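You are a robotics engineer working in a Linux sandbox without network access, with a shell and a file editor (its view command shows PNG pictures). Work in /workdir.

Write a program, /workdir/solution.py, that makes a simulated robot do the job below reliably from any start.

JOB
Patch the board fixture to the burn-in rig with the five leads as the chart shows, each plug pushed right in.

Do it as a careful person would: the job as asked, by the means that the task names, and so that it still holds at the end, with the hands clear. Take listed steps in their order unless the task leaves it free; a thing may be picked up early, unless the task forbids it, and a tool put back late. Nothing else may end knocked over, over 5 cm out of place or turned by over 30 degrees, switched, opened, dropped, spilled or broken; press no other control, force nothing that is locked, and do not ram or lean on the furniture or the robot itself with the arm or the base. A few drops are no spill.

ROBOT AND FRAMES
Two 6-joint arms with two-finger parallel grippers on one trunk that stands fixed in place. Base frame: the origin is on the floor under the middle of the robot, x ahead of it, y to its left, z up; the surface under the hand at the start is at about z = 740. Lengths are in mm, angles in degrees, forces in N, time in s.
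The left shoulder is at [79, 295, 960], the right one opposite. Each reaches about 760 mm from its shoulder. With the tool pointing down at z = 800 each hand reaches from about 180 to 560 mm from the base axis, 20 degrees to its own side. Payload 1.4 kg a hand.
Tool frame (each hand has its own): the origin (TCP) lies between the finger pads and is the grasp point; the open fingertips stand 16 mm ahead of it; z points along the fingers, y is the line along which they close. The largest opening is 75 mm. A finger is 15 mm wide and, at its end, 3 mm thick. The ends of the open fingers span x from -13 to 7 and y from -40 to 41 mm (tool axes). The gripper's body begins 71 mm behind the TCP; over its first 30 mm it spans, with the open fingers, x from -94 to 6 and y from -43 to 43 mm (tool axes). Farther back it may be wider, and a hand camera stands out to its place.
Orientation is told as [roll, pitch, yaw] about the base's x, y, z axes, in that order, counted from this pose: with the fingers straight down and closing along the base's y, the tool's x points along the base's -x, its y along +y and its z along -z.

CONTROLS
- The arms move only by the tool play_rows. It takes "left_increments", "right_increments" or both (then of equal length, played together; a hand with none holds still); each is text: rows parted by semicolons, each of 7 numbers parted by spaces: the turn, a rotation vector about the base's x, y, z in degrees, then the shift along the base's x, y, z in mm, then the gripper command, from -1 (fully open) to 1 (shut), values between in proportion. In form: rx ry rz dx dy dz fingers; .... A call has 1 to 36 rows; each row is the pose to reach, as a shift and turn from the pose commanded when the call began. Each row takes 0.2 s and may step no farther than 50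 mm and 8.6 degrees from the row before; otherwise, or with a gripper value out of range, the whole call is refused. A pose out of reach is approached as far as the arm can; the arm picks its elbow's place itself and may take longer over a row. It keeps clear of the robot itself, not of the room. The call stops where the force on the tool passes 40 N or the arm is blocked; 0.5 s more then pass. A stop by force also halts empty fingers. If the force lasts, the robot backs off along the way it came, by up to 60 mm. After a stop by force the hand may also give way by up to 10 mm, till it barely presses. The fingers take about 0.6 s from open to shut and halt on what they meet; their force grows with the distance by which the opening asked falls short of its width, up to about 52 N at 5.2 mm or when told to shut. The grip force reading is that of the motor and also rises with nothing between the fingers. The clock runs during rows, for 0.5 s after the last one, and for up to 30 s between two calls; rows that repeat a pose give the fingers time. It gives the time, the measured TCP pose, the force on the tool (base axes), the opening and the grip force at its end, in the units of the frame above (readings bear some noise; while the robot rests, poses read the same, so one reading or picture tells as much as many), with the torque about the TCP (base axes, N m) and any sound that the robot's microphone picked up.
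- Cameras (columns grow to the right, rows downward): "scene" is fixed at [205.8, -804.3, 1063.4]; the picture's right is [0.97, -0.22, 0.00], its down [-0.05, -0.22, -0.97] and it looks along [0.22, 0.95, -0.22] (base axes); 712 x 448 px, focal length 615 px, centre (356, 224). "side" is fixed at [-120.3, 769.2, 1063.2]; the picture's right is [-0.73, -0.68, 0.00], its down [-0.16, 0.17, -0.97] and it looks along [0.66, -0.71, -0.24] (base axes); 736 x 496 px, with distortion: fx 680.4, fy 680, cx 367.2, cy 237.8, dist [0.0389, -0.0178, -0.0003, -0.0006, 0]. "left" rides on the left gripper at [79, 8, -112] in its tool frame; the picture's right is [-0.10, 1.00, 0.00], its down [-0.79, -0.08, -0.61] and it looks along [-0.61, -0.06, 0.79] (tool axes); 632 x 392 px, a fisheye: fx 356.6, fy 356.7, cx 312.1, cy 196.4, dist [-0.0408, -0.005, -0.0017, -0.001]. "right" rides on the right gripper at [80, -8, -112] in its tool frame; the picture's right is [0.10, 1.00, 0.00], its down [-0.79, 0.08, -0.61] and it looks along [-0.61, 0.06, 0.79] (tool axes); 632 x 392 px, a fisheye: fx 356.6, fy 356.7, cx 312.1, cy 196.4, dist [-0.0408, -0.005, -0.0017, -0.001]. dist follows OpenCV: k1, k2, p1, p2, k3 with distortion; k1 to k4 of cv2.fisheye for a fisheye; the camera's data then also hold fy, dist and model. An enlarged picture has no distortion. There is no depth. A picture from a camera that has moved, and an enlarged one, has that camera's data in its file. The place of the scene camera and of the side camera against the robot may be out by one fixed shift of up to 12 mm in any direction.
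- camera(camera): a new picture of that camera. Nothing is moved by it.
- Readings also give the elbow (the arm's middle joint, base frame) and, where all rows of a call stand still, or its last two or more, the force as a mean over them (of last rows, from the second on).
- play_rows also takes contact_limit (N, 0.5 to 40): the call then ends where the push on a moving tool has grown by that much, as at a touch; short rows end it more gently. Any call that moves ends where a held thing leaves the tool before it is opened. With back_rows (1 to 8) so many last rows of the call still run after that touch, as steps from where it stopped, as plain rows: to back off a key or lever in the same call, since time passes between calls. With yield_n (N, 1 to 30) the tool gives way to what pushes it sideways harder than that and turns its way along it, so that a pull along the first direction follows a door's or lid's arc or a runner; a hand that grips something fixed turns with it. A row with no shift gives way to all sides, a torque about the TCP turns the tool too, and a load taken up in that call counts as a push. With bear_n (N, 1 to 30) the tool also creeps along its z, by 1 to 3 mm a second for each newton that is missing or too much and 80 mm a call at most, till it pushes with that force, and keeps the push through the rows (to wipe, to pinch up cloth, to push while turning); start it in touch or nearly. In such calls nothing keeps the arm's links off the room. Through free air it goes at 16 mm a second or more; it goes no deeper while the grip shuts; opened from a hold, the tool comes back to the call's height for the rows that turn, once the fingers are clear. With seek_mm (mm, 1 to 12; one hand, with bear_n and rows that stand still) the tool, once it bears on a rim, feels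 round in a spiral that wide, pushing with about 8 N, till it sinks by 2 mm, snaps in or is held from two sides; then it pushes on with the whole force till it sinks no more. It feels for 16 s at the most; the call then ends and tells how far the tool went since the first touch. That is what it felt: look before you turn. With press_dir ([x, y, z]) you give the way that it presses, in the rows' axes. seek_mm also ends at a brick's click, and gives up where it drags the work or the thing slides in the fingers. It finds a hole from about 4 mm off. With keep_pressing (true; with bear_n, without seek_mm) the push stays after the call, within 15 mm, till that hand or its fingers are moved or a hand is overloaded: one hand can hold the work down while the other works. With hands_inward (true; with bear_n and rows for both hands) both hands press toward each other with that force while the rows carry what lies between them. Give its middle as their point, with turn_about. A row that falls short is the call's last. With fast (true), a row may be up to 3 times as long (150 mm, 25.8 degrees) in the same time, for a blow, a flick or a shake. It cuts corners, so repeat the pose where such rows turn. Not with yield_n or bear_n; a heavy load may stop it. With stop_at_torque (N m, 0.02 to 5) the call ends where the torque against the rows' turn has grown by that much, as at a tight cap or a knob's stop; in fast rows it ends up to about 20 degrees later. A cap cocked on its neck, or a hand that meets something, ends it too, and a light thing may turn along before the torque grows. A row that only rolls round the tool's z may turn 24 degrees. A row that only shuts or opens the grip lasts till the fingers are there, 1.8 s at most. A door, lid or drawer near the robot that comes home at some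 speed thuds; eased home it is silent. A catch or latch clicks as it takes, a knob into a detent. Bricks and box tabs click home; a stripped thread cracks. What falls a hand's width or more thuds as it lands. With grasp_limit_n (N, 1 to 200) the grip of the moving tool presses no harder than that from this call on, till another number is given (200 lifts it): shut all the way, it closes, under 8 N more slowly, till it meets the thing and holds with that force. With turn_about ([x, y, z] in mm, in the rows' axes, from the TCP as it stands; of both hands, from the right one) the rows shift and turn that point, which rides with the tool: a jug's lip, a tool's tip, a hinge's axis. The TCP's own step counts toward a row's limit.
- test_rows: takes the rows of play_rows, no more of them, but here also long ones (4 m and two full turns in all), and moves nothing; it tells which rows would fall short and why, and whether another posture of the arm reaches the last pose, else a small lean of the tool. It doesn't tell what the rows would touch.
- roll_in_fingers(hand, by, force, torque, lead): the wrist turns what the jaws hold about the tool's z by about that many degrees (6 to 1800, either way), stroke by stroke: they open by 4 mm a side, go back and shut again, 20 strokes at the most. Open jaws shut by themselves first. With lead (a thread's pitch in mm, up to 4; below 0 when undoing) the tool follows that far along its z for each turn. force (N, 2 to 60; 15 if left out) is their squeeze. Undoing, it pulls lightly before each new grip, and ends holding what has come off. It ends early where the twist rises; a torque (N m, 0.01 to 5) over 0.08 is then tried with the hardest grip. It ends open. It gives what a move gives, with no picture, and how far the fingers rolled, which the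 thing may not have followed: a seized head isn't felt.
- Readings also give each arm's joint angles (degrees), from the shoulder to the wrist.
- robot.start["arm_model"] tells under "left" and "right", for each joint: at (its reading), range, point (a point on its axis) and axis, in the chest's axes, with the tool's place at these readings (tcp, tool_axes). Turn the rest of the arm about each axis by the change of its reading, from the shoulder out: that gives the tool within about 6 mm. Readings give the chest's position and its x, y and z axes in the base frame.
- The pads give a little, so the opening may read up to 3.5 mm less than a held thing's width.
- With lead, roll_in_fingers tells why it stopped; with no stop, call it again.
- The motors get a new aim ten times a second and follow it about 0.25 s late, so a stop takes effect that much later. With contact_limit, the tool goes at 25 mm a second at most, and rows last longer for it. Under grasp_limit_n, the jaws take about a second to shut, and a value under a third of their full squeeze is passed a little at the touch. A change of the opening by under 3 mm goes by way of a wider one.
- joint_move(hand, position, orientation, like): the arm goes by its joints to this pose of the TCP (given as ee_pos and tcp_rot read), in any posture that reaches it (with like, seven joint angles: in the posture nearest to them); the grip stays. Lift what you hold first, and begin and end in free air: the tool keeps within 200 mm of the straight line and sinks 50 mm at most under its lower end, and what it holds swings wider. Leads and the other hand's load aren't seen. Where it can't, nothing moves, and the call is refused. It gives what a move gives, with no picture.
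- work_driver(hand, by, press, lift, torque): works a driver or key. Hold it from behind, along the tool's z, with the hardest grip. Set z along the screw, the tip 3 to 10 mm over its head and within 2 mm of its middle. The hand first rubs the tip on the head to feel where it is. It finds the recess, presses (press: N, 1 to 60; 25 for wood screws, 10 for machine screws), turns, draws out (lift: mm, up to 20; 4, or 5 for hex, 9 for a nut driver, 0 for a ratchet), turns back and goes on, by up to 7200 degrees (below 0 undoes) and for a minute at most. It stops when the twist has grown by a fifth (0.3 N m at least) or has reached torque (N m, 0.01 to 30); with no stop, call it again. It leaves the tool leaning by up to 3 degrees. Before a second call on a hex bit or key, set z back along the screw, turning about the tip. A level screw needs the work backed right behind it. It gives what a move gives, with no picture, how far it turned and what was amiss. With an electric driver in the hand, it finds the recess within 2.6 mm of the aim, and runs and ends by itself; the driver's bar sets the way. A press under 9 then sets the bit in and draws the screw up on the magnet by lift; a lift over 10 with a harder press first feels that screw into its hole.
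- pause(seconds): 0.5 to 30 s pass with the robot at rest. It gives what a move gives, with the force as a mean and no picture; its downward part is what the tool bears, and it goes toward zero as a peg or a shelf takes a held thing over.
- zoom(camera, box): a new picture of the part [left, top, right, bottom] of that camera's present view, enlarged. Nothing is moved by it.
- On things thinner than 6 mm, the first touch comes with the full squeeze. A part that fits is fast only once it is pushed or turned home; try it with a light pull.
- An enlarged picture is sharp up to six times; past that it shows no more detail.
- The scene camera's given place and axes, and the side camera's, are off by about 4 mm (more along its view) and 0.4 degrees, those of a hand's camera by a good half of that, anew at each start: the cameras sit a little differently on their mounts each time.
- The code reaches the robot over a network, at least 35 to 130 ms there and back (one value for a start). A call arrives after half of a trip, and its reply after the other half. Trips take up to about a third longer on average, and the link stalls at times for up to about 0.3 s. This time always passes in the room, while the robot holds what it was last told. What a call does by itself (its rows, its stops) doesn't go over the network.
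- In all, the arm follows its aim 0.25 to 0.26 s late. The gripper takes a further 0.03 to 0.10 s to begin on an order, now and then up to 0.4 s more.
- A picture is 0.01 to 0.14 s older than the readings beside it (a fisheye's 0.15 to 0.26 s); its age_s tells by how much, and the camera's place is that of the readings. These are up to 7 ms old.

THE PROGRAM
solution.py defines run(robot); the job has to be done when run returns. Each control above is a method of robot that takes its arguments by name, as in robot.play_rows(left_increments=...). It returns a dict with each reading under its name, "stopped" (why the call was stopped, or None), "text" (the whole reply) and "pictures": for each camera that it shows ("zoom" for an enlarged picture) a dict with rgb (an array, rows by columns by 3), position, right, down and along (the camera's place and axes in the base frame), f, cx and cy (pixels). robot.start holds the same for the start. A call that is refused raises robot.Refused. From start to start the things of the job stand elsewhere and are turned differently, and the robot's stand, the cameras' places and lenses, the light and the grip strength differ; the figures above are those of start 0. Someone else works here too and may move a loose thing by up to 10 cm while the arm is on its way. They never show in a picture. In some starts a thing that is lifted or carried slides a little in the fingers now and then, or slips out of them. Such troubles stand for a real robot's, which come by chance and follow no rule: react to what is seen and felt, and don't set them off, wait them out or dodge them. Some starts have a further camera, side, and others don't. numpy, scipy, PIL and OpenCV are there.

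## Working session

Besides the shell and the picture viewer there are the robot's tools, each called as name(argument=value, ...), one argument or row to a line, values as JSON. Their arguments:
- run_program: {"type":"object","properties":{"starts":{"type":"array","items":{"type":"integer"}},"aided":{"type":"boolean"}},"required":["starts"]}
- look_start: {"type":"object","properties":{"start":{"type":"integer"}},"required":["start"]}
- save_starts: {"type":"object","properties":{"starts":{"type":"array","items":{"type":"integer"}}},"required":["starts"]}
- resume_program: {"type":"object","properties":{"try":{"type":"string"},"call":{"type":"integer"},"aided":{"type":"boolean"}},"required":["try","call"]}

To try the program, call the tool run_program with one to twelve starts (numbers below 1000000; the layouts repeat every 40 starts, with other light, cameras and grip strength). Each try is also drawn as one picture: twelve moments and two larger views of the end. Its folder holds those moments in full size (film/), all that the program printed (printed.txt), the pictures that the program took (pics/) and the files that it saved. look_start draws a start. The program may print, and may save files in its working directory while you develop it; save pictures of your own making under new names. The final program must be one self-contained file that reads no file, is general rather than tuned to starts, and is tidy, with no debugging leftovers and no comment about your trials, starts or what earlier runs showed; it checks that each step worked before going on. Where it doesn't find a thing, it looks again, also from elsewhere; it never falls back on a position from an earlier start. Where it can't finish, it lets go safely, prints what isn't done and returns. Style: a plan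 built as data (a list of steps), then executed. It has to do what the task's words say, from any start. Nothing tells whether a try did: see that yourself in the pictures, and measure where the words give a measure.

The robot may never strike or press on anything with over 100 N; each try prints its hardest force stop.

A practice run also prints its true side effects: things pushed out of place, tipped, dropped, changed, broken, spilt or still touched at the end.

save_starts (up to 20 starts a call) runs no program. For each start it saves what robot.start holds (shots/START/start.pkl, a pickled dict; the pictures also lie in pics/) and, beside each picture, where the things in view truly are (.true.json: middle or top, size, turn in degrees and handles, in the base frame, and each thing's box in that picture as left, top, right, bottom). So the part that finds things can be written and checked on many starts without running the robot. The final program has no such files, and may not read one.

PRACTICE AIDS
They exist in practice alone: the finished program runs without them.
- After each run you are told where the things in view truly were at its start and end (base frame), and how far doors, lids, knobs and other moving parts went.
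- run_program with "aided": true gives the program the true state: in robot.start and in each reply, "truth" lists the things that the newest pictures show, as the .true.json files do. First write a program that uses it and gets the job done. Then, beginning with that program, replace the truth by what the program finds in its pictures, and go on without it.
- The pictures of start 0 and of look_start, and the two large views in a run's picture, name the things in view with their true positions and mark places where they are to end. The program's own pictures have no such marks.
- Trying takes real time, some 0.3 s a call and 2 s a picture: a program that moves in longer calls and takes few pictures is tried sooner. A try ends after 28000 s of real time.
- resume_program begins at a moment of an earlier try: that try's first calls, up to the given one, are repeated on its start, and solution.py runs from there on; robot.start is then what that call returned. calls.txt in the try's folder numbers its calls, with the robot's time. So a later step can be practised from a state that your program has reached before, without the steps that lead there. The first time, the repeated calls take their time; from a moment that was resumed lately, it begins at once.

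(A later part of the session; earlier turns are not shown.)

```bash
cd /workdir; cat src/c_board.py src/d_site.py
```

```text
# ---------------------------------------------------------------- fitting outlines

def jacobian(function, x, step=0.02):
    base = function(x)
    return base, np.stack([(function(x + step * e) - base) / step for e in np.eye(len(x))], -1)


def edge_strength(image, pixels, normals, signs, offsets):
    """How much of an edge lies at each offset along the normals.

    Sign 1: brighter outward, -1: darker outward, 0: any change of colour, 2: a bright line.
    """
    spots = pixels[:, None] + normals[:, None] * offsets[None, :, None]
    outer, inner = sample(image, spots + normals[:, None]), sample(image, spots - normals[:, None])
    change, signs = outer - inner, signs[:, None]
    strength = np.where(signs == 0, np.sqrt((change ** 2).mean(-1)), change.mean(-1) * signs)
    if (signs == 2).any():
        line = (2 * sample(image, spots) - outer - inner).mean(-1)
        strength = np.where(signs == 2, line, strength)
    return strength


def fit_outline(view, outline, signs, x, spread, reaches, faint=3.0, usable=True):
    """Draws the parameters of outline(x) -> (pixels, normals) onto the picture's edges.

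    Gives the parameters, their covariance and which points found their edge.
    """
    x, first, image = np.array(x, float), np.array(x, float), view.smooth(0.8)
    prior = np.diag(np.asarray(spread, float) ** -2.0)
    for reach in reaches:
        pixels, normals = outline(x)
        offsets = np.arange(-reach - 0.5, reach + 0.6, 0.25)
        strength = edge_strength(image, pixels, normals, signs, offsets)
        rows, inner = np.arange(len(pixels)), strength[:, 1:-1]
        peaks = (inner >= strength[:, :-2]) & (inner > strength[:, 2:])
        worth = np.sqrt(np.maximum(inner, 0)) * peaks * np.exp(-(offsets[1:-1] / reach) ** 2 / 2)
        best = worth.argmax(1) + 1
        before, top, after = (strength[rows, best + k] for k in (-1, 0, 1))
        found = offsets[best] + 0.125 * (after - before) / np.maximum(2 * top - before - after, 1e-3)
        seen = (worth.max(1) > faint ** 0.5) & view.inside(pixels, reach + 2) & usable
        miss, jac = jacobian(lambda y: ((outline(y)[0] - pixels) * normals).sum(1) - found, x)
        step = np.zeros(len(x))
        for scale in np.geomspace(reach, max(0.35, reach / 8), 8):
            weight = seen / (1 + ((miss + jac @ step) / scale) ** 2) ** 2 / 0.8 ** 2
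            information = jac.T @ (jac * weight[:, None]) + prior
            step = -np.linalg.solve(information, jac.T @ (weight * miss) + prior @ (x - first))
        x += step
    return x, np.linalg.inv(information), seen & (np.abs(miss + jac @ step) < 1.0)


def best_shift(view, pixels, normals, signs, reach, stride):
    """The shift in the picture that lays an outline best on edges, and its score."""
    image = np.log(view.smooth(0.7 * stride + 0.3) + 20)
    steps = np.arange(-(reach // stride), reach // stride + 1) * stride
    shifts = np.stack(np.meshgrid(steps, steps), -1).reshape(-1, 2)
    spots, across = pixels[None] + shifts[:, None], normals[None] * stride
    change = sample(image, spots + across) - sample(image, spots - across)
    strength = np.where(signs == 0, np.abs(change).mean(-1), change.mean(-1) * np.sign(signs))
    score = (np.tanh(strength / 0.12) * view.inside(spots)).mean(1)
    return shifts[score.argmax()], score.max()


def circle(count):
    angles = np.arange(count) * 2 * np.pi / count
    return np.c_[np.cos(angles), np.sin(angles), np.zeros(count)]


# ---------------------------------------------------------------- the two socket panels

PANEL_STEP = 25.0   # the rig's face above the fixture's


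class Panel:
    """A row of labelled sockets; origin in the middle one, x away from the labels, z up."""

    DISC, RING, LABEL_AT, LABEL_SIZE = 7.4, 2.6, -18.0, np.array([10.15, 33.1, 0.0])

    def __init__(self, count, pitch):
        self.count, self.pitch, self.pose = count, pitch, None
        self.sockets = np.outer(np.arange(count) - count // 2, [0.0, pitch, 0.0])
        points, normals, signs = [circle(20) * self.DISC], [circle(20)], [1] * 20
        for normal, many in zip(circle(4), (8, 4, 8, 4)):
            along = np.outer(np.linspace(-0.4, 0.4, many), np.cross(UP, normal))
            points.append((normal / 2 + along) * self.LABEL_SIZE + [self.LABEL_AT, 0, 0])
            normals.append(np.tile(normal, (many, 1)))
            signs += [-1] * many
        self.points = (self.sockets[:, None] + np.vstack(points)).reshape(-1, 3)
        self.normals = np.tile(np.vstack(normals), (count, 1))
        self.signs = np.tile(signs, count)
        self.words, self.legibility = [None] * count, np.zeros(count)

    def socket(self, index):
        return self.pose.out(self.sockets[index])

    def note_labels(self, view):
        """Keeps the sharpest picture so far of the word on each label."""
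        for k, socket in enumerate(self.sockets):
            label = self.pose @ Pose(socket + [self.LABEL_AT, 0, 0], rot([0, 0, 180]))
            image, visible, points = view.flattened(label, np.arange(-4.2, 4.3, 0.2), np.arange(-15.8, 15.9, 0.2))
            corners = view.project(points[[0, 0, -1], [0, -1, 0]])
            legibility = norm(corners[1] - corners[0]) * norm(corners[2] - corners[0]) * visible.all()
            if legibility > self.legibility[k]:
                grey = image.mean(-1)
                rows, columns = np.nonzero(grey < np.percentile(grey, [3, 90]).mean())
                self.words[k] = grey[max(rows.min() - 3, 0):rows.max() + 4, max(columns.min() - 2, 0):columns.max() + 3]
                self.legibility[k] = legibility

    def outline(self, view, pose):
        """Pixels and outward normals of discs and labels, with the panel at pose in the camera."""
        pixels = view.pixels(pose.out(self.points))
        along = view.pixels(pose.out(self.points + 0.1 * np.cross(UP, self.normals))) - pixels
        return pixels, unit(along[:, ::-1] * [-1, 1])


def outlines(view, panels, poses):
    return [np.vstack(part) for part in zip(*(p.outline(view, pose) for p, pose in zip(panels, poses)))]


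def find_rows(view, z):
    """Rows of evenly spaced dark discs, as lists of pixels from right to left."""
    image, visible, points = view.flattened(Pose(z * UP), np.arange(200, 800), np.arange(-420, 420))
    grey = cv2.GaussianBlur(np.log(image.mean(-1) + 20), (0, 0), 0.8)
    steps = [ndimage.shift(grey, -10.5 * d[:2], order=1) - ndimage.shift(grey, -4.8 * d[:2], order=1)
             for d in circle(12)]
    response = np.sort(steps, 0)[:4].mean(0) * ndimage.minimum_filter(visible, 21)
    response = cv2.GaussianBlur(response, (0, 0), 1.5)
    peaks = (response == ndimage.maximum_filter(response, 15)) & (response > 0.04)
    spots, rows = points[peaks], {}
    for i, j in itertools.permutations(range(len(spots)), 2):
        step = spots[j] - spots[i]
        if not (27 < norm(step) < 52 and step[1] > abs(step[0])):
            continue
        chain = [i, j]
        for _ in range(2):
            while True:
                gaps = np.linalg.norm(spots - 2 * spots[chain[-1]] + spots[chain[-2]], axis=1)
                if gaps.min() > 4.5:
                    break
                chain.append(gaps.argmin())
            chain.reverse()
        rows[tuple(chain)] = response[peaks][chain].sum()
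    return [view.project(spots[list(c)]) for c in sorted(rows, key=rows.get, reverse=True)]


def swung(pose, x, about):
    """A pose shifted by x[:3] and turned by x[3:6] about a point."""
    turn = rot(x[3:6])
    return Pose(turn @ (pose.p - about) + about + x[:3], turn @ pose.R)


def track(view, panels, reach, spread=(8, 8, 8, 2, 2, 2), first=2.0):
    """Corrects the view's pose on the panels; gives the share of their outline that was found."""
    seen_from = [view.pose.inverse() @ panel.pose for panel in panels]
    signs = np.concatenate([panel.signs for panel in panels])
    sockets = np.vstack([p.out(panel.sockets) for p, panel in zip(seen_from, panels)])
    middle = sockets[np.argsort(np.abs(view.pixels(sockets) - view.size / 2).sum(1))[:3]].mean(0)
    per_mm = view.focal[0] / middle[2]

    def outline(x):
        return outlines(view, panels, [swung(p, x, middle) for p in seen_from])

    pixels, normals = outline(np.zeros(6))
    near = view.shows(pixels, 0)
    if near.sum() < 30:
        return 0.0, None
    stride = max(1.5, 0.5 * per_mm)
    shift = best_shift(view, pixels[near], normals[near], signs[near], reach * per_mm, stride)[0]
    start = np.r_[shift / per_mm, 0, 0, 0, 0]
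    reaches = np.maximum(np.geomspace(first, 0.3, 6) * per_mm, 1.5)
    x, cov, found = fit_outline(view, outline, signs, start, spread, reaches,
                                usable=view.shows(outline(start)[0]))
    view.pose = panels[0].pose @ swung(seen_from[0], x, middle).inverse()
    return found.sum() / max(view.shows(outline(x)[0], 4).sum(), 30), (middle + x[:3], cov)


def place_panels(view, panels, poses, rows=()):
    """Fits both panels' poses to a view, first to these rows of discs if any are given.

    Gives the fixture's pose, the rig's place and turn against it, their weights and the share found.
    """
    gap = poses[0].inverse() @ poses[1]
    start = np.r_[np.zeros(6), gap.p[:2], PANEL_STEP, heading(gap.R[:, 0])]
    spread = np.array([30, 30, 30, 6, 6, 6, 30, 30, 0.3, 5])

    def placed(x):
        fixture = swung(poses[0], x, poses[0].p)
        return fixture, fixture @ Pose(x[6:9], rot([0, 0, x[9]]))

    def misses(x):
        pixels = [view.project(p.out(panel.sockets)) - row for p, panel, row in zip(placed(x), panels, rows)]
        return np.r_[np.vstack(pixels).ravel(), (x - start) / spread]

    def outline(x):
        return outlines(view, panels, [view.pose.inverse() @ p for p in placed(x)])

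    x, cov, found = fit_outline(view, outline, np.concatenate([p.signs for p in panels]),
                                least_squares(misses, start).x if rows else start, spread, (3, 2, 1.5, 1.5))
    return placed(x)[0], x[6:], 1 / np.diag(cov)[6:], found.mean()


# ---------------------------------------------------------------- the bench

TABLE, FIXTURE_TOP = 740.0, 771.0
CHART_FOOT, CHART_LEAN, CHART_WIDTH = 208.0, 36.0, 420.0     # the foot is counted from the fixture's sockets


class Bench:
    """Where the panels stand and how the arms err, fitted to views of the panels."""

    def __init__(self, body):
        self.body, self.sightings, self.gaps = body, [], []
        self.fixture, self.rig = self.panels = Panel(5, 40.0), Panel(7, 36.0)
        self.chart_middle = None

    def count(self, arm):
        return sum(sighting[0] is arm for sighting in self.sightings)

    def height(self, points, margin=0.0):
        """The height of what stands within a margin of these points."""
        u, v, _ = np.moveaxis(self.fixture.pose.into(points), -1, 0)
        tops = np.full(np.shape(u), TABLE)
        for near, far, half, top in ((-130, 20, 110, FIXTURE_TOP), (55, 145, 133, FIXTURE_TOP + PANEL_STEP)):
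            tops[(u > near - margin) & (u < far + margin) & (np.abs(v) < half + margin)] = top
        beside = np.abs(v - self.fixture.pose.into(self.chart_middle)[1])
        board = TABLE + (u + 2 * margin - CHART_FOOT) / np.tan(np.radians(CHART_LEAN))
        return np.where(beside < CHART_WIDTH / 2 + margin, np.maximum(tops, board), tops)

    def note(self, arm, view, middle, cov):
        """Takes up a view whose pose has been tracked on the panels."""
        cov = cov + np.diag([1.0, 1.0, 1.0, 0.2, 0.2, 0.2]) ** 2
        self.sightings.append((arm, arm.joints, arm.weight_torques(arm.joints),
                               self.fixture.pose.inverse() @ view.pose, middle,
                               np.linalg.cholesky(np.linalg.inv(cov)).T))

    def place(self, origin, yaw):
        weights = np.array([weight for _, weight in self.gaps])
        gap = np.average([gap for gap, _ in self.gaps], axis=0, weights=weights)
        self.fixture.pose = Pose(origin, rot([0, 0, yaw]))
        self.rig.pose = self.fixture.pose @ Pose(gap[:3], rot([0, 0, gap[3]]))

    def refit(self):
        arms, rad = self.body.arms, np.pi / 180
        x = np.r_[self.fixture.pose.p, heading(self.fixture.pose.R[:, 0]), arms[0].errors, arms[1].errors]
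        prior = np.r_[x[:2], FIXTURE_TOP, x[3], Arm.ERROR_PRIOR, Arm.ERROR_PRIOR]
        spread = np.r_[100, 100, 1.0, 30, Arm.ERROR_SPREAD, Arm.ERROR_SPREAD]
        for turn in range(4):
            rows, misses = [np.diag(1 / spread)], [(x - prior) / spread]
            for arm, joints, torques, seen, middle, whiten in self.sightings:
                tool, points, axes = arm.chain(joints + arm.errors[:6] + torques @ arm.errors[6:])
                camera, truly = tool @ arm.mount, self.fixture.pose @ seen
                spot, first = camera.out(middle), 4 + 8 * arms.index(arm)
                by_joint = np.c_[rad * np.cross(axes, spot - points), axes].T
                to_camera, jac = np.kron(np.eye(2), camera.R.T), np.zeros((6, len(x)))
                jac[:3, :3], jac[:, 3] = -np.eye(3), -np.r_[rad * np.cross(UP, spot - x[:3]), UP]
                jac[:, first:first + 8] = np.c_[by_joint, by_joint @ torques]
                miss = whiten @ to_camera @ np.r_[spot - truly.out(middle), unrot(camera.R @ truly.R.T)]
                trust = (1 + (miss @ miss / 16 if turn else 0)) ** -0.5
                rows.append(trust * whiten @ to_camera @ jac)
                misses.append(trust * miss)
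            x -= np.linalg.lstsq(np.vstack(rows), np.concatenate(misses), rcond=None)[0]
            arms[0].errors, arms[1].errors = x[4:12].copy(), x[12:].copy()
            self.place(x[:3], x[3])

    def corners(self, margin):
        """Points round both socket rows."""
        return np.vstack([panel.pose.out(panel.sockets[[0, -1]] + [u, v, 0]) for panel in self.panels
                          for u in (-25 - margin, 10 + margin) for v in (-18 - margin, 18 + margin)])

    def discover(self, view):
        """Finds the panels in a view that shows all their sockets."""
        rows = find_rows(view, FIXTURE_TOP + PANEL_STEP / 2)
        for pair in itertools.product(*([r for r in rows if len(r) == p.count] for p in self.panels)):
            ends = [view.on_height(row, FIXTURE_TOP + PANEL_STEP / 2) for row in pair]
            poses = [Pose(e.mean(0), rot([0, 0, heading(e[-1] - e[0]) - 90])) for e in ends]
            fixture, gap, weight, share = place_panels(view, self.panels, poses, pair)
            if share > 0.7 and 50 < gap[0] < 250:
                self.gaps.append((gap, weight))
                self.place(fixture.p, heading(fixture.R[:, 0]))
                return

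    def sight(self, arm, view):
        """Learns from a view of the panels; true if they were found in it."""
        if self.fixture.pose is None:
            self.discover(view)
        if self.fixture.pose is None:
            return False
        expected, sockets = view.pose, self.fixture.pose.out(self.fixture.sockets)
        starts = [expected]
        for row in find_rows(view, FIXTURE_TOP):
            if len(row) == self.fixture.count:
                def misses(x):
                    pixels = view.pixels(swung(expected, x, sockets[2]).into(sockets))
                    return np.r_[(pixels - row).ravel(), x / [15, 15, 15, 2, 2, 2]]
                starts.insert(-1, swung(expected, least_squares(misses, np.zeros(6)).x, sockets[2]))
        for view.pose, reach in itertools.product(starts, (2, 14)):
            track(view, self.panels, reach, first=5.0)
            share, fit = track(view, self.panels, 2)
            if share > 0.78:
                self.gaps.append(place_panels(view, self.panels, [p.pose for p in self.panels])[1:3])
                for panel in self.panels:
                    panel.note_labels(view)
                self.note(arm, view, *fit)
                self.refit()
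                return True
        return False


def set_mount(arm, view):
    """Corrects the camera's place on the hand by the outline of the open fingers."""
    half, lines = arm.width / 2 + 0.2, []
    for s in (1, -1):
        lines += [([-14.7, s * half, 6], [-36.2, s * half, -24], [-1, 0, 0], 10),
                  ([6, s * (half + 3.4), 12], [6, s * (half + 7), -8], [0, s, 0], 10),
                  ([6, s * (half + 9.7), -16], [6, s * (half + 18.3), -36], [0, s, 0], 6),
                  ([5, s * (half + 1), 16], [5, s * (half + 2), 16], [0, 0, 1], 3)]
    points = np.vstack([np.linspace(a, b, n) for a, b, _, n in lines])
    along = np.vstack([[unit(np.subtract(b, a))] * n for a, b, _, n in lines])
    outward = np.vstack([[out] * n for _, _, out, n in lines])

    def outline(x):
        pixels, ahead, outside = (view.pixels(arm.told_mount.into(points + d) - x)
                                  for d in (0, along, outward))
        normals = unit((ahead - pixels)[:, ::-1] * [1, -1])
        return pixels, normals * np.sign(((outside - pixels) * normals).sum(1))[:, None]

    signs, per_mm = np.ones(len(points)), view.focal[0] / 150
    shift = best_shift(view, *outline(np.zeros(3)), signs, 6 * per_mm, 0.4 * per_mm)[0]
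    x, _, found = fit_outline(view, outline, signs, np.r_[-shift / per_mm, 0], [2, 2, 4],
                              np.array([1.6, 1.2, 0.8, 0.6]) * per_mm)
    if found.mean() > 0.5:
        arm.mount = arm.told_mount @ Pose(x, np.eye(3))
    return found.mean() > 0.5


def viewpoint(arm, target, yaw, dip, distance, aside, above, roll):
    """The tool's pose at which its camera, looking along yaw and dip, has the target so many
    pixels off the middle; aside and roll are mirrored for the right hand."""
    along = rot([0, 0, yaw]) @ rot([0, dip, 0])[:, 0]
    ray = arm.mount.R @ arm.fisheye.rays(arm.fisheye.centre + [arm.side * aside, -above])
    turn = Rotation.align_vectors([along, -UP], [ray, [1, 0, 0.3]], weights=[1e4, 1])[0].as_matrix()
    turn = rot(along * roll * arm.side) @ turn
    return Pose(target - along * distance - turn @ arm.mount.p, turn)
```

```bash
cd /workdir; cat src/e_plug.py src/f_chart.py src/g_search.py
```

```text
# ---------------------------------------------------------------- plugs

class Plug:
    """The outline of a plug; origin in its middle, z toward the tip, x and y across its flats."""

    TIP, FRONT, REAR, END = 26.0, 12.0, -16.0, -26.0
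    HALF, ROUND, PIN, POINT, COLLAR, TAIL = 6.0, 2.0, 1.72, 1.05, 4.22, 2.76
    # The part that each point of the outline belongs to.
    PARTS = np.array(["pin"] * 20 + ["relief"] * 16 + ["side"] * 24 + ["front"] * 8
                     + ["rear"] * 4 + ["tip"] * 5 + ["end"] * 2)
    ENDS = ["pin", "relief", "front", "rear", "tip", "end"]     # what the fingers leave in sight

    @classmethod
    def outline(cls, view, pose):
        """Pixels and outward normals of the silhouette, with the plug at pose in the camera."""
        eye, inner = pose.into(np.zeros(3)), cls.HALF - cls.ROUND
        toward = unit(eye * [1, 1, 0])
        aside = np.cross(UP, toward)
        points, normals = [], []
        for heights, radii in ((np.linspace(cls.FRONT + 2, cls.TIP - 2.5, 10), np.full(10, cls.PIN)),
                               (np.linspace(cls.REAR - 1, cls.END + 1, 8),
                                np.linspace(cls.COLLAR, cls.TAIL, 10)[1:-1])):
            for side in (aside, -aside):
                points.append(np.outer(heights, UP) + np.outer(radii, side))
                normals.append(np.tile(side, (len(heights), 1)))
        for side in (aside, -aside):
            corner = inner * np.tanh(40 * side) + cls.ROUND * side
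            points.append(np.outer(np.linspace(cls.FRONT - 2.2, cls.REAR + 2.2, 12), UP) + corner)
            normals.append(np.tile(side, (12, 1)))
        rims = ((cls.FRONT, 1, [-4, -3.4, -2.8, -2.2, 2.2, 2.8, 3.4, 4], inner, cls.ROUND),
                (cls.REAR, -1, [-4.2, -3.8, 3.8, 4.2], inner, cls.ROUND),
                (cls.TIP, 1, [-0.6, -0.3, 0, 0.3, 0.6], cls.POINT, 0), (cls.END, -1, [-2.2, 2.2], 1.5, 0))
        for height, sign, across, half, radius in rims:
            normal = sign * unit(np.cross(eye - height * UP, aside))
            way, offsets = np.sign(normal @ toward) * toward, np.outer(across, aside)
            depth = np.full(len(across), half)
            if radius:
                depth = np.clip(((half + 0.3 - offsets * np.sign(way)) / (np.abs(way) + 1e-6)).min(1), 0, 9) - 0.3
            points.append((height - sign * radius) * UP + radius * normal + offsets + np.outer(depth, way))
            normals.append(np.tile(normal, (len(across), 1)))
        points, normals = np.vstack(points), np.vstack(normals)
        pixels = view.pixels(pose.out(points))
        return pixels, unit(view.pixels(pose.out(points + 0.1 * normals)) - pixels)


def plug_axes(pin, across):
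    """Axes of a plug with this direction of its pin and a flat facing about across."""
    pin = unit(pin)
    across = unit(across - (across @ pin) * pin)
    return np.c_[np.cross(across, pin), across, pin]


def fit_plug(view, pose, spread, parts=None):
    """Fits a plug's pose in the camera to the picture; spread is in mm and degrees in its own axes.

    Gives the pose and the share of the outline that was found.
    """
    usable = np.isin(Plug.PARTS, parts) if parts else np.ones(len(Plug.PARTS), bool)
    per_mm = view.focal[0] / pose.p[2]

    def outline(x):
        return Plug.outline(view, pose @ Pose(x[:3], rot(x[3:])))

    x, _, found = fit_outline(view, outline, np.zeros(len(usable)), np.zeros(6), spread,
                              np.maximum(np.array([1.5, 1.0, 0.7, 0.5, 0.3]) * per_mm, 1.5), usable=usable)
    return pose @ Pose(x[:3], rot(x[3:])), found[usable].mean()


def match_plug(view, poses, reach, parts=None, keep=3):
    """Slides plugs at these poses in the camera over the picture, by up to reach mm.

    Gives the best matches as (score, pose); the score tells how well the edges' directions agree.
    """
    usable = np.isin(Plug.PARTS, parts) if parts else np.ones(len(Plug.PARTS), bool)
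    scale = min(1.0, 2.5 * np.mean([pose.p[2] for pose in poses]) / view.focal[0])
    small = cv2.resize(view.smooth(0.6 / scale), None, fx=scale, fy=scale, interpolation=cv2.INTER_AREA)
    down, right = np.gradient(np.log(small + 20), axis=(0, 1))
    field = ((right + 1j * down) ** 2).mean(-1)
    field = (field / (np.abs(field) + 0.008 ** 2)).astype(np.complex64)
    span = int(reach * scale * view.focal[0] / poses[0].p[2]) + 1
    field, matches = np.pad(field, 2 * span), []
    for pose in poses:
        pixels, normals = (part[usable] for part in Plug.outline(view, pose))
        corners = np.floor(pixels * scale).astype(int) + span
        score = np.zeros((2 * span + 1, 2 * span + 1), np.float32)
        for (column, row), turn in zip(corners, ((normals @ [1, -1j]) ** 2).astype(np.complex64)):
            patch = field[max(row, 0):max(row + 2 * span + 1, 0), max(column, 0):max(column + 2 * span + 1, 0)]
            if patch.shape == score.shape:
                score += (patch * turn).real
        score = cv2.GaussianBlur(score, (0, 0), 0.8) / usable.sum()
        shift = (np.array(np.unravel_index(score.argmax(), score.shape))[::-1] - span) / scale
        ray, before = view.rays(view.pixels(pose.p) + shift), unit(pose.p)
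        matches.append((score.max(), Pose(ray * norm(pose.p), rot(np.degrees(np.cross(before, ray))) @ pose.R)))
    return sorted(matches, key=lambda match: -match[0])[:keep]


def best_fit(view, poses, reach, spread, parts=None):
    """The best of the matches after fitting: its pose in the camera, the share found and its score."""
    return max(((*fit_plug(view, pose, spread, parts), score) for score, pose in match_plug(view, poses, reach, parts)),
               key=lambda fit: fit[1] + fit[2])


# ---------------------------------------------------------------- the chart

HUES = {"red": 0.0, "yellow": 50.0, "blue": 218.0}


def colour_name(rgb, ground):
    """The colour of a lead or of its picture, beside a ground of this brightness."""
    hue, saturation, value = cv2.cvtColor(np.float32([[rgb]]), cv2.COLOR_RGB2HSV)[0, 0]
    if saturation > 0.4 and value > 0.45 * ground:
        return min(HUES, key=lambda name: abs(wrap(hue - HUES[name])))
    return "white" if value > 0.8 * ground else "black"


def chart_map(view, fixture):
    """The leaning chart as seen from in front, a pixel to a millimetre, and the points of that map."""
    maps = []
    for yaw in range(-21, 22, 3):
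        foot = fixture @ Pose([CHART_FOOT, 0, TABLE - FIXTURE_TOP], rot([0, 0, yaw]))
        board = foot @ Pose(R=rot([0, CHART_LEAN - 90, 0]) @ rot([0, 0, 180]))
        image, visible, points = view.flattened(board, np.arange(-300, 40), np.arange(-380, 380))
        image[~visible] = np.median(image[visible], axis=0) if visible.any() else 0
        grey = cv2.GaussianBlur(np.log(image.mean(-1) + 20), (0, 0), 1.5)
        edges = np.diff(grey, axis=0) * ndimage.minimum_filter(visible, 9)[1:]
        maps.append(((ndimage.uniform_filter1d(edges, 200, axis=1) ** 4).sum(), image, points))
    return max(maps, key=lambda entry: entry[0])[1:]


def word_scores(grey, word):
    """How well a word matches with its middle at each pixel, and its width there."""
    best, widths = np.zeros(grey.shape, np.float32), np.zeros(grey.shape)
    for width, stretch in itertools.product(np.geomspace(60, 120, 18), (0.88, 1.0, 1.14)):
        size = int(width), int(width * stretch * word.shape[0] / word.shape[1])
        score = cv2.matchTemplate(grey, cv2.resize(word, size, interpolation=cv2.INTER_AREA), cv2.TM_CCOEFF_NORMED)
        place = np.s_[size[1] // 2:size[1] // 2 + score.shape[0], size[0] // 2:size[0] // 2 + score.shape[1]]
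        widths[place] = np.where(score > best[place], width, widths[place])
        best[place] = np.maximum(score, best[place])
    return best, widths


def read_chart(view, fixture, rig):
    """The chart's lines as (colour, rig socket, fixture socket), and the middle of its lines.

    The words are found by the pictures of the sockets' labels. Gives None if the reading is unsure.
    """
    image, points = chart_map(view, fixture.pose)
    grey = cv2.GaussianBlur(image.mean(-1), (0, 0), 0.8)
    rig_scores, rig_widths = (np.array(part) for part in zip(*(word_scores(grey, word) for word in rig.words)))
    lines, middles, sureness = [], [], []
    for socket, word in enumerate(fixture.words):
        scores, widths = word_scores(grey, word)
        row, column = np.unravel_index(scores.argmax(), scores.shape)
        top, left = max(row - 16, 0), max(column - 380, 0)
        band = rig_scores[:, top:row + 17, left:max(column - 200, left + 1)]
        partner, there, start = np.unravel_index(band.argmax(), band.shape) + np.array([0, top, left])
        ends = np.array([[start + rig_widths[partner, there, start] / 2, there], [column - widths[row, column] / 2, row]])
        between = ends[0] + np.linspace(0.2, 0.8, 30)[:, None] * (ends[1] - ends[0])
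        strip = np.median(sample(image, between + np.arange(-4, 16)[:, None, None] * [0, 1]), axis=1)
        ground = np.median(strip.max(1)[[0, 1, -2, -1]])
        lines.append((colour_name(strip[strip.min(1).argmin()], ground), int(partner), socket))
        middles.append(points[row, int(ends[:, 0].mean())])
        sureness += [scores.max(), band.max()]
    apart = np.diff(np.sort(np.array(middles)[:, 2])).min() > 20
    if apart and min(sureness) > 0.72 and all(len(set(part)) == len(lines) for part in zip(*lines)):
        return lines, np.mean(middles, axis=0)
    return None


# ---------------------------------------------------------------- finding plugs that lie about

# How each colour stands out, as weights of the logarithms of red, green and blue.
TINTS = {"red": (1, -1, 0), "yellow": (0.5, 0.3, -0.8), "blue": (-0.3, -0.9, 1.2),
         "white": (0.5, 0.2, 0.3), "black": (-0.2, -0.5, -0.3)}


def lying(point, yaw):
    return Pose(point, plug_axes(level(yaw), UP))


def plug_colour(view, pose, ground):
    """The colour of a plug at this pose in the camera."""
    spots = view.pixels(pose.out(np.outer(np.linspace(-12, 8, 9), UP)))
    return colour_name(np.median(sample(view.smooth(0.6), spots), axis=0), ground)


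def plug_blobs(view, colour, count=10):
    """Spots of a plug's size and colour as (pixel, yaw), and the brightness of the mat."""
    step = 2.0
    image, visible, points = view.flattened(Pose((TABLE + 10) * UP), np.arange(150, 820, step),
                                            np.arange(-540, 540, step))
    visible &= np.linalg.norm(points - view.pose.p, axis=-1) < 620
    tint, scores = np.log(image + 15) @ np.float32(TINTS[colour]), []
    grid = np.stack(np.mgrid[-14:15, -14:15], -1) * step
    for yaw in range(0, 180, 15):
        along, across = grid @ level(yaw)[:2], grid @ level(yaw + 90)[:2]

        def mean(u, v, length, width):
            patch = np.float32((np.abs(along - u) < length / 2) & (np.abs(across - v) < width / 2))
            return cv2.filter2D(tint, -1, patch / patch.sum())

        body = np.min([mean(u, v, 12, 5) for u in (-6, 6) for v in (-2.5, 2.5)], axis=0)
        flanks = [mean(0, v, 26, 4) for v in (-11, 11)] + [mean(u, 0, 6, 16) for u in (-22, 22)]
        scores.append(body - np.sort(flanks, axis=0)[2:].mean(0))
    score = np.max(scores, axis=0) * ndimage.minimum_filter(visible, 7)
    peaks = np.argwhere((score == ndimage.maximum_filter(score, 11)) & (score > 0.05))
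    peaks = sorted(map(tuple, peaks), key=lambda peak: -score[peak])[:count]
    blobs = [(view.project(points[peak]), 15 * np.argmax([s[peak] for s in scores])) for peak in peaks]
    return blobs, np.median(image[visible].max(-1))


def plug_guesses(view, colour, bench):
    """Likely poses of lying plugs of a colour, the likeliest first."""
    blobs, ground = plug_blobs(view, colour)
    guesses = []
    for pixel, yaw in blobs:
        top = min(bench.height(view.on_height(pixel, FIXTURE_TOP + Plug.HALF)), FIXTURE_TOP + PANEL_STEP)
        point = view.on_height(pixel, top + Plug.HALF)
        poses = [view.pose.inverse() @ lying(point, yaw + end + turn) for end in (0, 180) for turn in (-10, -5, 0, 5, 10)]
        score, pose = match_plug(view, poses, 6)[0]
        if score > 0.36 and plug_colour(view, pose, ground) == colour:
            guesses.append((score, view.pose @ pose))
    return [pose for _, pose in sorted(guesses, key=lambda guess: -guess[0])]
```

```bash
cd /workdir; cat src/h_insert.py src/i_job.py src/j_run.py
```

```text
# ---------------------------------------------------------------- holding and plugging in

SLANT = 55.0    # between the fingers and a plug that is held for plugging in


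def held_pose(angle):
    """The place in the tool for a plug whose pin makes this angle with the fingers."""
    return Pose([-0.5, 0, 10 + 0.13 * abs(90 - abs(angle))], rot([0, angle, 0]))


def held_angle(arm):
    return float(np.degrees(np.arctan2(arm.plug.R[0, 2], arm.plug.R[2, 2])))


def holds_well(arm):
    """Whether the hand holds a plug so that it can push it right in."""
    if not arm.plug:
        return False
    corner = arm.plug.into([6, 0, 16])
    return abs(held_angle(arm) - SLANT) < 14 and -6 < corner[2] < Plug.FRONT - 1 and abs(corner[0]) < 14


def grasp(plug, across, angle=SLANT):
    """The tool's pose for taking a plug with the fingers closing along across."""
    return Pose(plug.p, plug_axes(plug.R[:, 2], across)) @ held_pose(angle).inverse()


def upright(plug, tip, yaw):
    """The tool's pose at which a plug held thus points straight down with its tip here."""
    axes = slanted(yaw, SLANT)
    axes = rot(np.degrees(np.cross(axes @ plug.R[:, 2], -UP))) @ axes
    return Pose(tip - axes @ plug.out(Plug.TIP * UP), axes)


def find_in_hand(arm, view, guess, reach, turns=(0,)):
    """The pose in the tool of the plug between the fingers, and the share of it that was found."""
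    middle, pin = guess.p * [1, 0, 1], guess.R[:, 2] * [1, 0, 1]
    twist = max(0.0, np.degrees(np.arcsin(min(1, (arm.width + 1.05) / 16.97))) - 45)
    eye, axes = unit(middle - arm.mount.p), plug_axes(pin, np.array([0, 1.0, 0]))
    poses = [arm.mount.inverse() @ Pose(middle + depth * eye, rot([0, turn, 0]) @ axes @ rot([0, 0, roll]))
             for depth in (-4, 0, 4) for turn in turns for roll in (twist, -twist)]
    pose, share, _ = best_fit(view, poses, reach, (3, 3, 3, 2, 0.7, 2), Plug.ENDS)
    return arm.mount @ pose, share


class Insertion:
    """Guides a held plug into a socket by the hand's camera.

    The camera tells the tip's distance only roughly, so the tip is set down short of the hole
    and drawn lightly along the line of sight till it drops in.
    """

    STEPS, IN_HOLE, NEARLY_HOME = 17, -2.1, -12.3
    # Where each sweep ends, ahead of the socket and beside it, and the force on the tip.
    SWEEPS = ((8, 0, 1), (-5, 0, 1.3), (10, 0.9, 1), (-7, -0.9, 1.3), (12, 0, 1.6), (-9, 1.7, 1.3),
              (12, -1.7, 1.3), (-11, 0, 1.6), (14, 0, 2))

    def __init__(self, body, arm, panel, index, yaw):
        self.body, self.arm, self.panel, self.socket = body, arm, panel, panel.socket(index)
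        self.axes, self.slack = rot([0, 0, yaw]), None
        self.goal = upright(arm.plug, self.socket, yaw)

    def follow_plug(self, view, parts):
        """Keeps up with the plug's place in the fingers."""
        arm = self.arm
        pose, share = fit_plug(view, arm.mount.inverse() @ arm.plug, (1, 1, 1, 1, 0.3, 2), parts)
        arm.plug = arm.mount @ pose
        if share < 0.6 and parts == Plug.ENDS:
            other, better = find_in_hand(arm, view, arm.plug, 12, (-16, -8, 0, 8, 16))
            if better > max(share + 0.15, 0.55):
                arm.plug = other
                if not holds_well(arm):
                    raise Trouble("the plug has slid in the fingers")

    def measure(self, parts=Plug.ENDS):
        """Where the tip is from the socket's mouth: ahead, beside and above. Renews the goal."""
        arm, beside = self.arm, 45 * self.axes[:, 1]
        view = self.body.look(arm, [(arm.pose @ arm.plug).out(-36 * UP), self.socket - 8 * UP,
                                    self.socket + beside, self.socket - beside])
        told = view.pose
        for reach in (3, 10):
            view.pose = told @ (self.slack or Pose())
            if track(view, [self.panel], reach, (4, 4, 4, 0.5, 0.5, 0.5))[0] > 0.5:
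                self.slack = told.inverse() @ view.pose
                break
        if not self.slack:
            raise Trouble("the socket is not in sight")
        self.follow_plug(view, parts)
        plug = told @ self.slack @ arm.mount.inverse() @ arm.plug
        miss = plug.out(Plug.TIP * UP) - self.socket
        self.goal = swung(arm.pose, np.r_[-miss, np.degrees(np.cross(plug.R[:, 2], -UP))],
                          (arm.pose @ arm.plug).out(Plug.TIP * UP))
        return miss @ self.axes

    def stroke(self, start, end, forces):
        """Takes the tip from one place to another while it presses down with these forces."""
        arm, path = self.arm, []
        for place, force in zip(np.linspace(start, end, len(forces)), forces):
            joints = arm.reach(self.goal.moved(self.axes @ place), arm.aim)
            path.append(arm.pushing(joints, arm.plug.out(Plug.TIP * UP), -force * UP))
        self.body.play({arm: self.body.shaken(path, 0.9) + path[-1:] * 2})

    def push_home(self, tip):
        """Pushes ever harder till the plug snaps in; false if the pin proves not to be in the hole."""
        self.body.heard = ""
        for force in (6, 8, 10, 12, 15, 18):
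            self.stroke(tip, [*tip[:2], -16], [force] * 10)
            if "snap" in self.body.heard:
                self.stroke([*tip[:2], -16], [*tip[:2], -16], [max(force, 10)] * 3)
                return True
            tip = self.measure(["relief", "front", "rear", "end"])
            if tip[2] > 2 * self.IN_HOLE:
                return False
        return tip[2] < self.NEARLY_HOME

    def run(self):
        self.body.move(self.arm, self.goal.moved(45 * UP), self.goal.moved(16 * UP), settle=True)
        self.measure()
        place = np.array([-1.0, 0, -2])
        self.stroke(place + 13 * UP, place, np.clip(np.linspace(-2, 1, self.STEPS), 0, 1))
        tip = self.measure()
        for ahead, beside, force in self.SWEEPS:
            if tip[2] < self.IN_HOLE:
                if self.push_home(tip):
                    return
                break
            start, place = place, np.array([ahead, np.clip(place[1] + 0.7 * (beside - tip[1]), -5, 5), -2])
            self.stroke(start, place, [force + (tip[2] > 1)] * self.STEPS)
            tip = self.measure()
        self.stroke(tip * [1, 1, 0], tip * [1, 1, 0] + 16 * UP, [0] * 8)
        raise Trouble("the plug did not go in")


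# ---------------------------------------------------------------- the steps of the job

# Views, for the left hand: yaw, dip, distance, the target's pixels aside and above, and roll.
PANEL_VIEWS = ((0, 58, 390, 140, 55, -70), (10, 56, 310, -120, 45, 55), (30, 48, 400, 0, 100, 0),
               (0, 58, 310, 120, 45, -65), (5, 50, 330, 0, 95, 0), (-25, 50, 320, 0, 95, -20),
               (45, 48, 320, -110, 95, 0), (15, 38, 320, 110, 95, 0))
CHART_VIEWS = ((-15, 30, 500, 140, 75, -30), (-30, 20, 500, -170, 15, 30))
# Places of the left hand from which it searches the table: x, y, z, yaw and slant.
SEARCH_PLACES = ((380, 150, 1000, 90, -20), (400, 250, 1000, 90, -20), (260, 200, 1000, 0, 0),
                 (380, 400, 1000, -90, -20), (400, 100, 990, -90, -10), (520, 400, 970, -90, -20))
GRASP_ANGLES = (SLANT, 75, 90, 105, -90, -70, -110, 115)      # the handiest first
# Points of the gripper's body, of the wrist and of the camera, in the tool.
HAND_POINTS = np.array([[x, y, -71] for x in (6, -44, -94) for y in (-43, 0, 43)]
                       + [[x, y, -190] for x in (0, -88) for y in (-40, 40)]
                       + [[x, y, z] for x in (65, 92) for y in (-20, 20) for z in (-100, -125)]
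                       + [[x, y, -20] for x in (6, -32) for y in (-24, 24)])


class Lead:
    """A line of the chart and how far the work on it has got."""

    def __init__(self, colour, rig_socket, fixture_socket):
        self.colour, self.sockets = colour, {"rig": rig_socket, "fixture": fixture_socket}
        self.seated = set()


class Job:
    """The steps. Each one does what is still missing of it, so any can be repeated after a trouble."""

    def __init__(self, robot):
        self.body = Body(robot)
        self.bench, self.arms = Bench(self.body), self.body.arms
        self.panels = {"rig": self.bench.rig, "fixture": self.bench.fixture}
        self.leads, self.hands = [], {}

    def holders(self):
        return [arm for arm in self.arms if arm.plug]

    def park(self, *arms):
        self.body.travel({arm: Pose([230, arm.side * 370, 1030], slanted(0, 30)) for arm in arms})

    def visit(self, arm, pose):
        """Takes the hand to a pose for a look, if it is within reach."""
        within = arm.room(pose) > 3
        if within:
            self.body.travel({arm: pose})
        return within

    # ---- getting to know the bench

    def survey(self):
        """Find the sockets"""
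        body, bench = self.body, self.bench
        for arm in self.arms:
            arm.opening = WIDE_OPEN
        self.park(*self.arms)
        for arm in self.arms:
            set_mount(arm, body.look(arm))
            arm.opening = 0
        for arm in self.arms * 2:
            for yaw, *view in PANEL_VIEWS * (bench.count(arm) < 5):
                area = bench.corners(10 if bench.count(arm) > 1 else 30) if bench.fixture.pose else None
                middle = np.array([490, 15, FIXTURE_TOP]) if area is None else area.mean(0)
                if self.visit(arm, viewpoint(arm, middle, heading(middle - arm.points[0]) + arm.side * yaw, *view)):
                    bench.sight(arm, body.look(arm, area))
            self.park(arm)
        if min(map(bench.count, self.arms)) < 2:
            raise Trouble("the fixture and the rig were not found")
        self.hands = dict(zip(self.panels, sorted(self.arms, key=lambda a: -a.side * bench.fixture.pose.p[1])))

    def read(self):
        """Read the chart"""
        fixture = self.bench.fixture.pose
        for shift, arm in itertools.product((0, 80, -80), self.arms):
            middle = fixture.out([CHART_FOOT + 80, shift, 85])
            for yaw, *view in CHART_VIEWS:
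                if self.visit(arm, viewpoint(arm, middle, heading(fixture.R[:, 0]) + arm.side * yaw, *view)):
                    reading = read_chart(self.body.look(arm), *self.bench.panels)
                    if reading:
                        lines, self.bench.chart_middle = reading
                        # The hand at the rig works toward itself, so that no plug stands under it.
                        lines.sort(key=lambda line: self.hands["rig"].side * line[1])
                        self.leads = [Lead(*line) for line in lines]
                        return self.park(arm)
            self.park(arm)
        raise Trouble("the chart could not be read")

    # ---- picking a lead up

    def sight_lying(self, arm, plug, reach, turn, depths=(1.0,)):
        """A close look at a lying plug: its pose, or None if none is there."""
        view = self.body.look(arm, plug.out(np.outer([-30 - reach, 30 + reach], UP)))
        poses = [view.pose.inverse() @ plug.moved(0, angle * UP) for angle in range(-turn, turn + 1, 3)]
        poses = [Pose(pose.p * depth, pose.R) for pose in poses for depth in depths]
        pose, share, score = best_fit(view, poses, reach, (5, 5, 5, 1, 3, 1))
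        pose = view.pose @ pose
        return lying(pose.p, heading(pose.R[:, 2])) if share > 0.45 and score > 0.5 else None

    def plugs_in_sight(self, arm, colour):
        plugs = []
        for guess in plug_guesses(self.body.look(arm), colour, self.bench)[:4]:
            if len(plugs) < 2:
                for pose in (guess, guess.moved(0, 180 * UP)):
                    plug = self.sight_lying(arm, pose, 12, 9)
                    if plug:
                        plugs.append(plug)
                        break
        return plugs

    def search(self, colour):
        """Yields the plugs of a colour that are seen from one place after another."""
        for places, arm in itertools.product((SEARCH_PLACES[:2], SEARCH_PLACES[2:]), self.arms):
            for x, y, z, yaw, slant in places:
                self.body.travel({arm: Pose([x, arm.side * y, z], slanted(arm.side * yaw, slant))})
                yield arm, self.plugs_in_sight(arm, colour)
            self.park(arm)

    def choose_grasp(self, plugs, arms):
        """The handiest way to take one of the plugs, as (arm, plug, angle); None if there is none."""
        options = []
        for arm, plug, (rank, angle) in itertools.product(arms, plugs, enumerate(GRASP_ANGLES)):
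            tool = self.lying_grasp(plug, angle)
            room = min(arm.room(pose) for pose in (tool, self.over(tool, angle, 45)))
            points = tool.out(HAND_POINTS) + (max(plug.p[2], self.bench.height(plug.p) + Plug.HALF) - plug.p[2]) * UP
            if room > 4 and (points[:, 2] - self.bench.height(points, 12)).min() > 8:
                options.append((rank - min(room, 25) / 30 - arm.side * plug.p[1] / 2000, len(options), arm, plug, angle))
        return min(options)[2:] if options else None

    @staticmethod
    def lying_grasp(plug, angle):
        return grasp(plug, np.sign(angle) * np.cross(plug.R[:, 2], UP), angle)

    @staticmethod
    def over(tool, angle, height):
        """A pose above a grasp from which the fingers don't hide the plug."""
        back = min(0.9 * height, 65) if 0 < angle < 80 and height > 20 else 0
        return tool.moved(height * UP - back * unit(tool.R[:, 0] * [1, 1, 0]))

    def pick(self, colour):
        body = self.body
        for looker, plugs in self.search(colour):
            choice = self.choose_grasp(plugs, self.arms)
            if choice:
                break
        else:
            raise Trouble(f"no {colour} plug was found within reach")
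        arm, plug, angle = choice
        if arm is not looker:
            self.park(looker)
        arm.opening = 30
        for _ in range(3):
            tool = self.over(self.lying_grasp(plug, angle), angle, 130)
            body.travel({arm: tool.moved((max(tool.p[2], 940) - tool.p[2]) * UP)}, {arm: tool})
            choice, before = self.choose_grasp(self.plugs_in_sight(arm, colour), [arm]), (plug, angle)
            if not choice:
                raise Trouble(f"the {colour} plug is no longer there")
            _, plug, angle = choice
            if angle == before[1] and plug.distance(before[0]) < 100:
                break
        for height, reach, turn in ((45, 16, 9), (17, 6, 6)):
            body.move(arm, self.over(self.lying_grasp(plug, angle), angle, height), settle=True)
            plug = self.sight_lying(arm, plug, reach, turn)
            if not plug:
                raise Trouble(f"the {colour} plug is no longer there")
        tool = self.lying_grasp(plug, angle)
        body.creep(arm, tool)
        self.close_on(arm, arm.pose.inverse() @ plug)
        body.move(arm, tool.moved(40 * UP), step=15)
        body.travel({arm: tool.moved(130 * UP)})

    def close_on(self, arm, plug):
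        """Grips the plug that lies at about this pose in the tool, and sees how it is held."""
        self.body.fingers(arm, 0)
        if not NARROWEST_HOLD < arm.width < 17:
            self.body.fingers(arm, 30)
            raise Trouble("the fingers missed the plug")
        view = self.body.look(arm, (arm.pose @ plug).out(np.outer([-38, 38], UP)))
        found, share = find_in_hand(arm, view, plug, 6)
        arm.plug = found if share > 0.4 else plug

    def take_standing(self, arm, plug, yaw, looks):
        """Closes in on an upright plug from the side, with a look before each move, and grips it."""
        for back, above, reach in looks:
            tool = grasp(plug, level(yaw + 90))
            self.body.move(arm, tool.moved(above * UP - back * level(yaw)), step=15, settle=True)
            plug = self.sight_standing(arm, plug, reach)
        self.close_on(arm, arm.pose.inverse() @ plug)

    def sight_standing(self, arm, plug, reach):
        view = self.body.look(arm, plug.out(np.outer([-32 - reach, 32 + reach], UP)))
        guess, wide = view.pose.inverse() @ plug, reach > 20
        poses = [Pose(guess.p * depth, rot(unit(guess.p) * tilt) @ guess.R @ rot([0, 0, roll]))
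                 for depth in 1 + np.linspace(-0.7, 0.7, 9 if wide else 3) * reach / norm(guess.p)
                 for tilt in (range(-12, 13, 4) if wide else (-3, 0, 3)) for roll in (0, 22, 45, 67)]
        pose, share, score = best_fit(view, poses, reach, (5, 5, 5, 1, 1, 10))
        if share < 0.4 or score < 0.45:
            raise Trouble("the plug is not where it should be")
        pose, ahead = view.pose @ pose, unit((plug.p - view.pose.p) * [1, 1, 0])
        return Pose(pose.p, plug_axes(pose.R[:, 2] - (pose.R[:, 2] @ ahead) * ahead, pose.R[:, 1]))

    def fetch(self, lead):
        """Pick up the {} lead"""
        if self.holders() or len(lead.seated) == 2:
            return
        if not lead.seated:
            return self.pick(lead.colour)
        end, = lead.seated
        arm = self.regrip(lead, end)
        joints = arm.reach(arm.pose.moved(8 * UP), arm.joints)
        self.body.play({arm: [arm.pushing(joints, arm.plug.p, force * UP) for force in range(0, 16)]})
        lead.seated.clear()
        self.body.move(arm, arm.pose.moved(80 * UP))

    def regrip(self, lead, end):
        """Takes hold of a plug that stands in its socket."""
        arm, yaw = self.hands[end], self.approach_yaw(lead, end)
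        plug = Pose(self.panels[end].socket(lead.sockets[end]) + Plug.FRONT * UP, plug_axes(-UP, level(yaw + 90)))
        arm.opening = 26
        self.body.travel({arm: grasp(plug, level(yaw + 90)).moved(150 * UP - 70 * level(yaw))})
        self.take_standing(arm, plug, yaw, ((50, 35, 10), (25, 12, 6), (0, 0, 4)))
        return arm

    # ---- getting both plugs into the hands

    @staticmethod
    def hanging_pose(arm):
        """The tool's pose for letting the lead hang in front of the other hand."""
        axes = slanted(-115 * arm.side, -20)
        axes = rot(-65 * arm.side * axes @ held_pose(SLANT).R[:, 2]) @ axes
        bow = axes @ (held_pose(SLANT).R[:, 2] - arm.plug.R[:, 2]) * 55
        return Pose([350 - bow[0] / 2, arm.side * 110, 1200 - bow[2] / 2], axes)

    @staticmethod
    def hanging_end(tool, plug):
        """Where the free plug comes to hang."""
        return (tool @ plug).out(-60 * UP) + [15, 0, -320]

    def carrying(self, middle=0.0):
        return {arm: upright(held_pose(SLANT), np.array([370, middle + arm.side * 85, 1000]), -30 * arm.side)
                for arm in self.arms}

    def share(self, lead):
        """Take the plugs of the {} lead in both hands"""
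        body = self.body
        for _ in range(4):
            if lead.seated or all(map(holds_well, self.arms)):
                return
            top = max(self.holders(), key=holds_well)
            low, hang = body.other(top), self.hanging_pose(top)
            yaw, end = 55 * top.side, self.hanging_end(hang, top.plug)
            ready = Pose(end - 125 * level(yaw) + 60 * UP, slanted(yaw, SLANT))
            if low.plug:
                body.together(self.carrying(), {top: hang, low: ready.moved(90 * level(yaw) + 25 * UP)})
                body.fingers(low, 50)
                body.move(low, ready)
            else:
                body.travel({top: Pose([400, top.side * 300, 1020], slanted(0, 10))},
                            {top: hang.moved([30, top.side * 150, 0]),
                             low: Pose([250, low.side * 60, 960], ready.R)}, {top: hang})
            low.opening = 30
            body.move(low, ready)
            body.call("pause", seconds=2)
            plug = Pose(self.hanging_end(top.pose, top.plug), plug_axes(-UP, level(yaw + 90)))
            self.take_standing(low, self.sight_standing(low, plug, 55), yaw, ((55, 25, 16), (25, 8, 6), (0, 0, 4)))
        raise Trouble("the plugs could not be taken properly")

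    # ---- plugging in

    def approach_yaw(self, lead, end):
        """The heading of the hand at a socket: from its own side, as its reach allows."""
        arm, socket = self.hands[end], self.panels[end].socket(lead.sockets[end])
        yaws = [heading(self.bench.fixture.pose.R[:, 0]) - arm.side * turn
                for turn in ((45, 38, 30) if end == "rig" else (20, 28, 36, 45))]
        return max(yaws, key=lambda yaw: min(15, *(arm.room(upright(held_pose(SLANT), socket + z * UP, yaw))
                                                   for z in (-18, 60))))

    def connect_rig(self, lead):
        """Plug the {} lead into the rig"""
        if "rig" in lead.seated:
            return
        arm, other, fixture = self.hands["rig"], self.hands["fixture"], self.bench.fixture.pose
        socket = self.bench.rig.socket(lead.sockets["rig"])
        waiting = fixture.out([-45, fixture.into(socket)[1] + other.side * 60, 0])
        self.body.together(self.carrying((socket[1] + waiting[1]) / 6), *(
            {arm: upright(arm.plug, socket + height * UP, self.approach_yaw(lead, "rig")),
             other: upright(other.plug, waiting + height * UP, self.approach_yaw(lead, "fixture"))}
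            for height in (165, 48)))
        self.seat(lead, "rig")

    def connect_fixture(self, lead):
        """Plug the {} lead into the fixture"""
        if "fixture" not in lead.seated:
            arm, panel = self.hands["fixture"], self.bench.fixture
            before = panel.socket(lead.sockets["fixture"]) + panel.pose.R @ [-45, 0, 50]
            self.body.move(arm, upright(arm.plug, before, self.approach_yaw(lead, "fixture")))
            self.seat(lead, "fixture")

    def seat(self, lead, end):
        arm = self.hands[end]
        Insertion(self.body, arm, self.panels[end], lead.sockets[end], self.approach_yaw(lead, end)).run()
        lead.seated.add(end)
        self.release(arm)

    def release(self, arm):
        self.body.play({arm: [arm.reach(arm.pose, arm.joints)] * 3})
        self.body.fingers(arm, 26)
        self.withdraw(arm)

    def withdraw(self, arm):
        """Backs an empty hand out along its fingers, lifts it and parks it."""
        tool = arm.aimed
        if tool.p[2] < 900:
            self.body.move(arm, tool.moved(-45 * tool.R[:, 2]), step=12)
            self.body.travel({arm: tool.moved(-105 * tool.R[:, 2] + 60 * UP)})
        self.park(arm)

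    def recover(self):
        """Brings about a state from which the steps can go on."""
        for arm in self.arms:
            if not arm.plug:
                self.withdraw(arm)
            elif arm.pose.p[2] < 860:
                self.body.travel({arm: arm.aimed.moved(45 * UP)})


# ---------------------------------------------------------------- the plan

def execute(job, plan, attempts):
    """Runs a list of (step, arguments), again from its top after a trouble; true once it is through."""
    for _ in range(attempts):
        try:
            for step, *arguments in plan:
                step(*arguments)
            return True
        except Trouble as trouble:
            print(step.__doc__.format(*(lead.colour for lead in arguments)) + ":", trouble)
            try:
                job.recover()
            except Trouble as further:
                print("Backing off:", further)
    return False


def run(robot):
    job = Job(robot)
    if not (execute(job, [(job.survey,)], 2) and execute(job, [(job.read,)], 2)):
        return print("Not done: no lead is patched.")
    for lead in job.leads:
        execute(job, [(step, lead) for step in (job.fetch, job.share, job.connect_rig, job.connect_fixture)], 5)
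    print("Not done:", [lead.colour for lead in job.leads if len(lead.seated) < 2])
```

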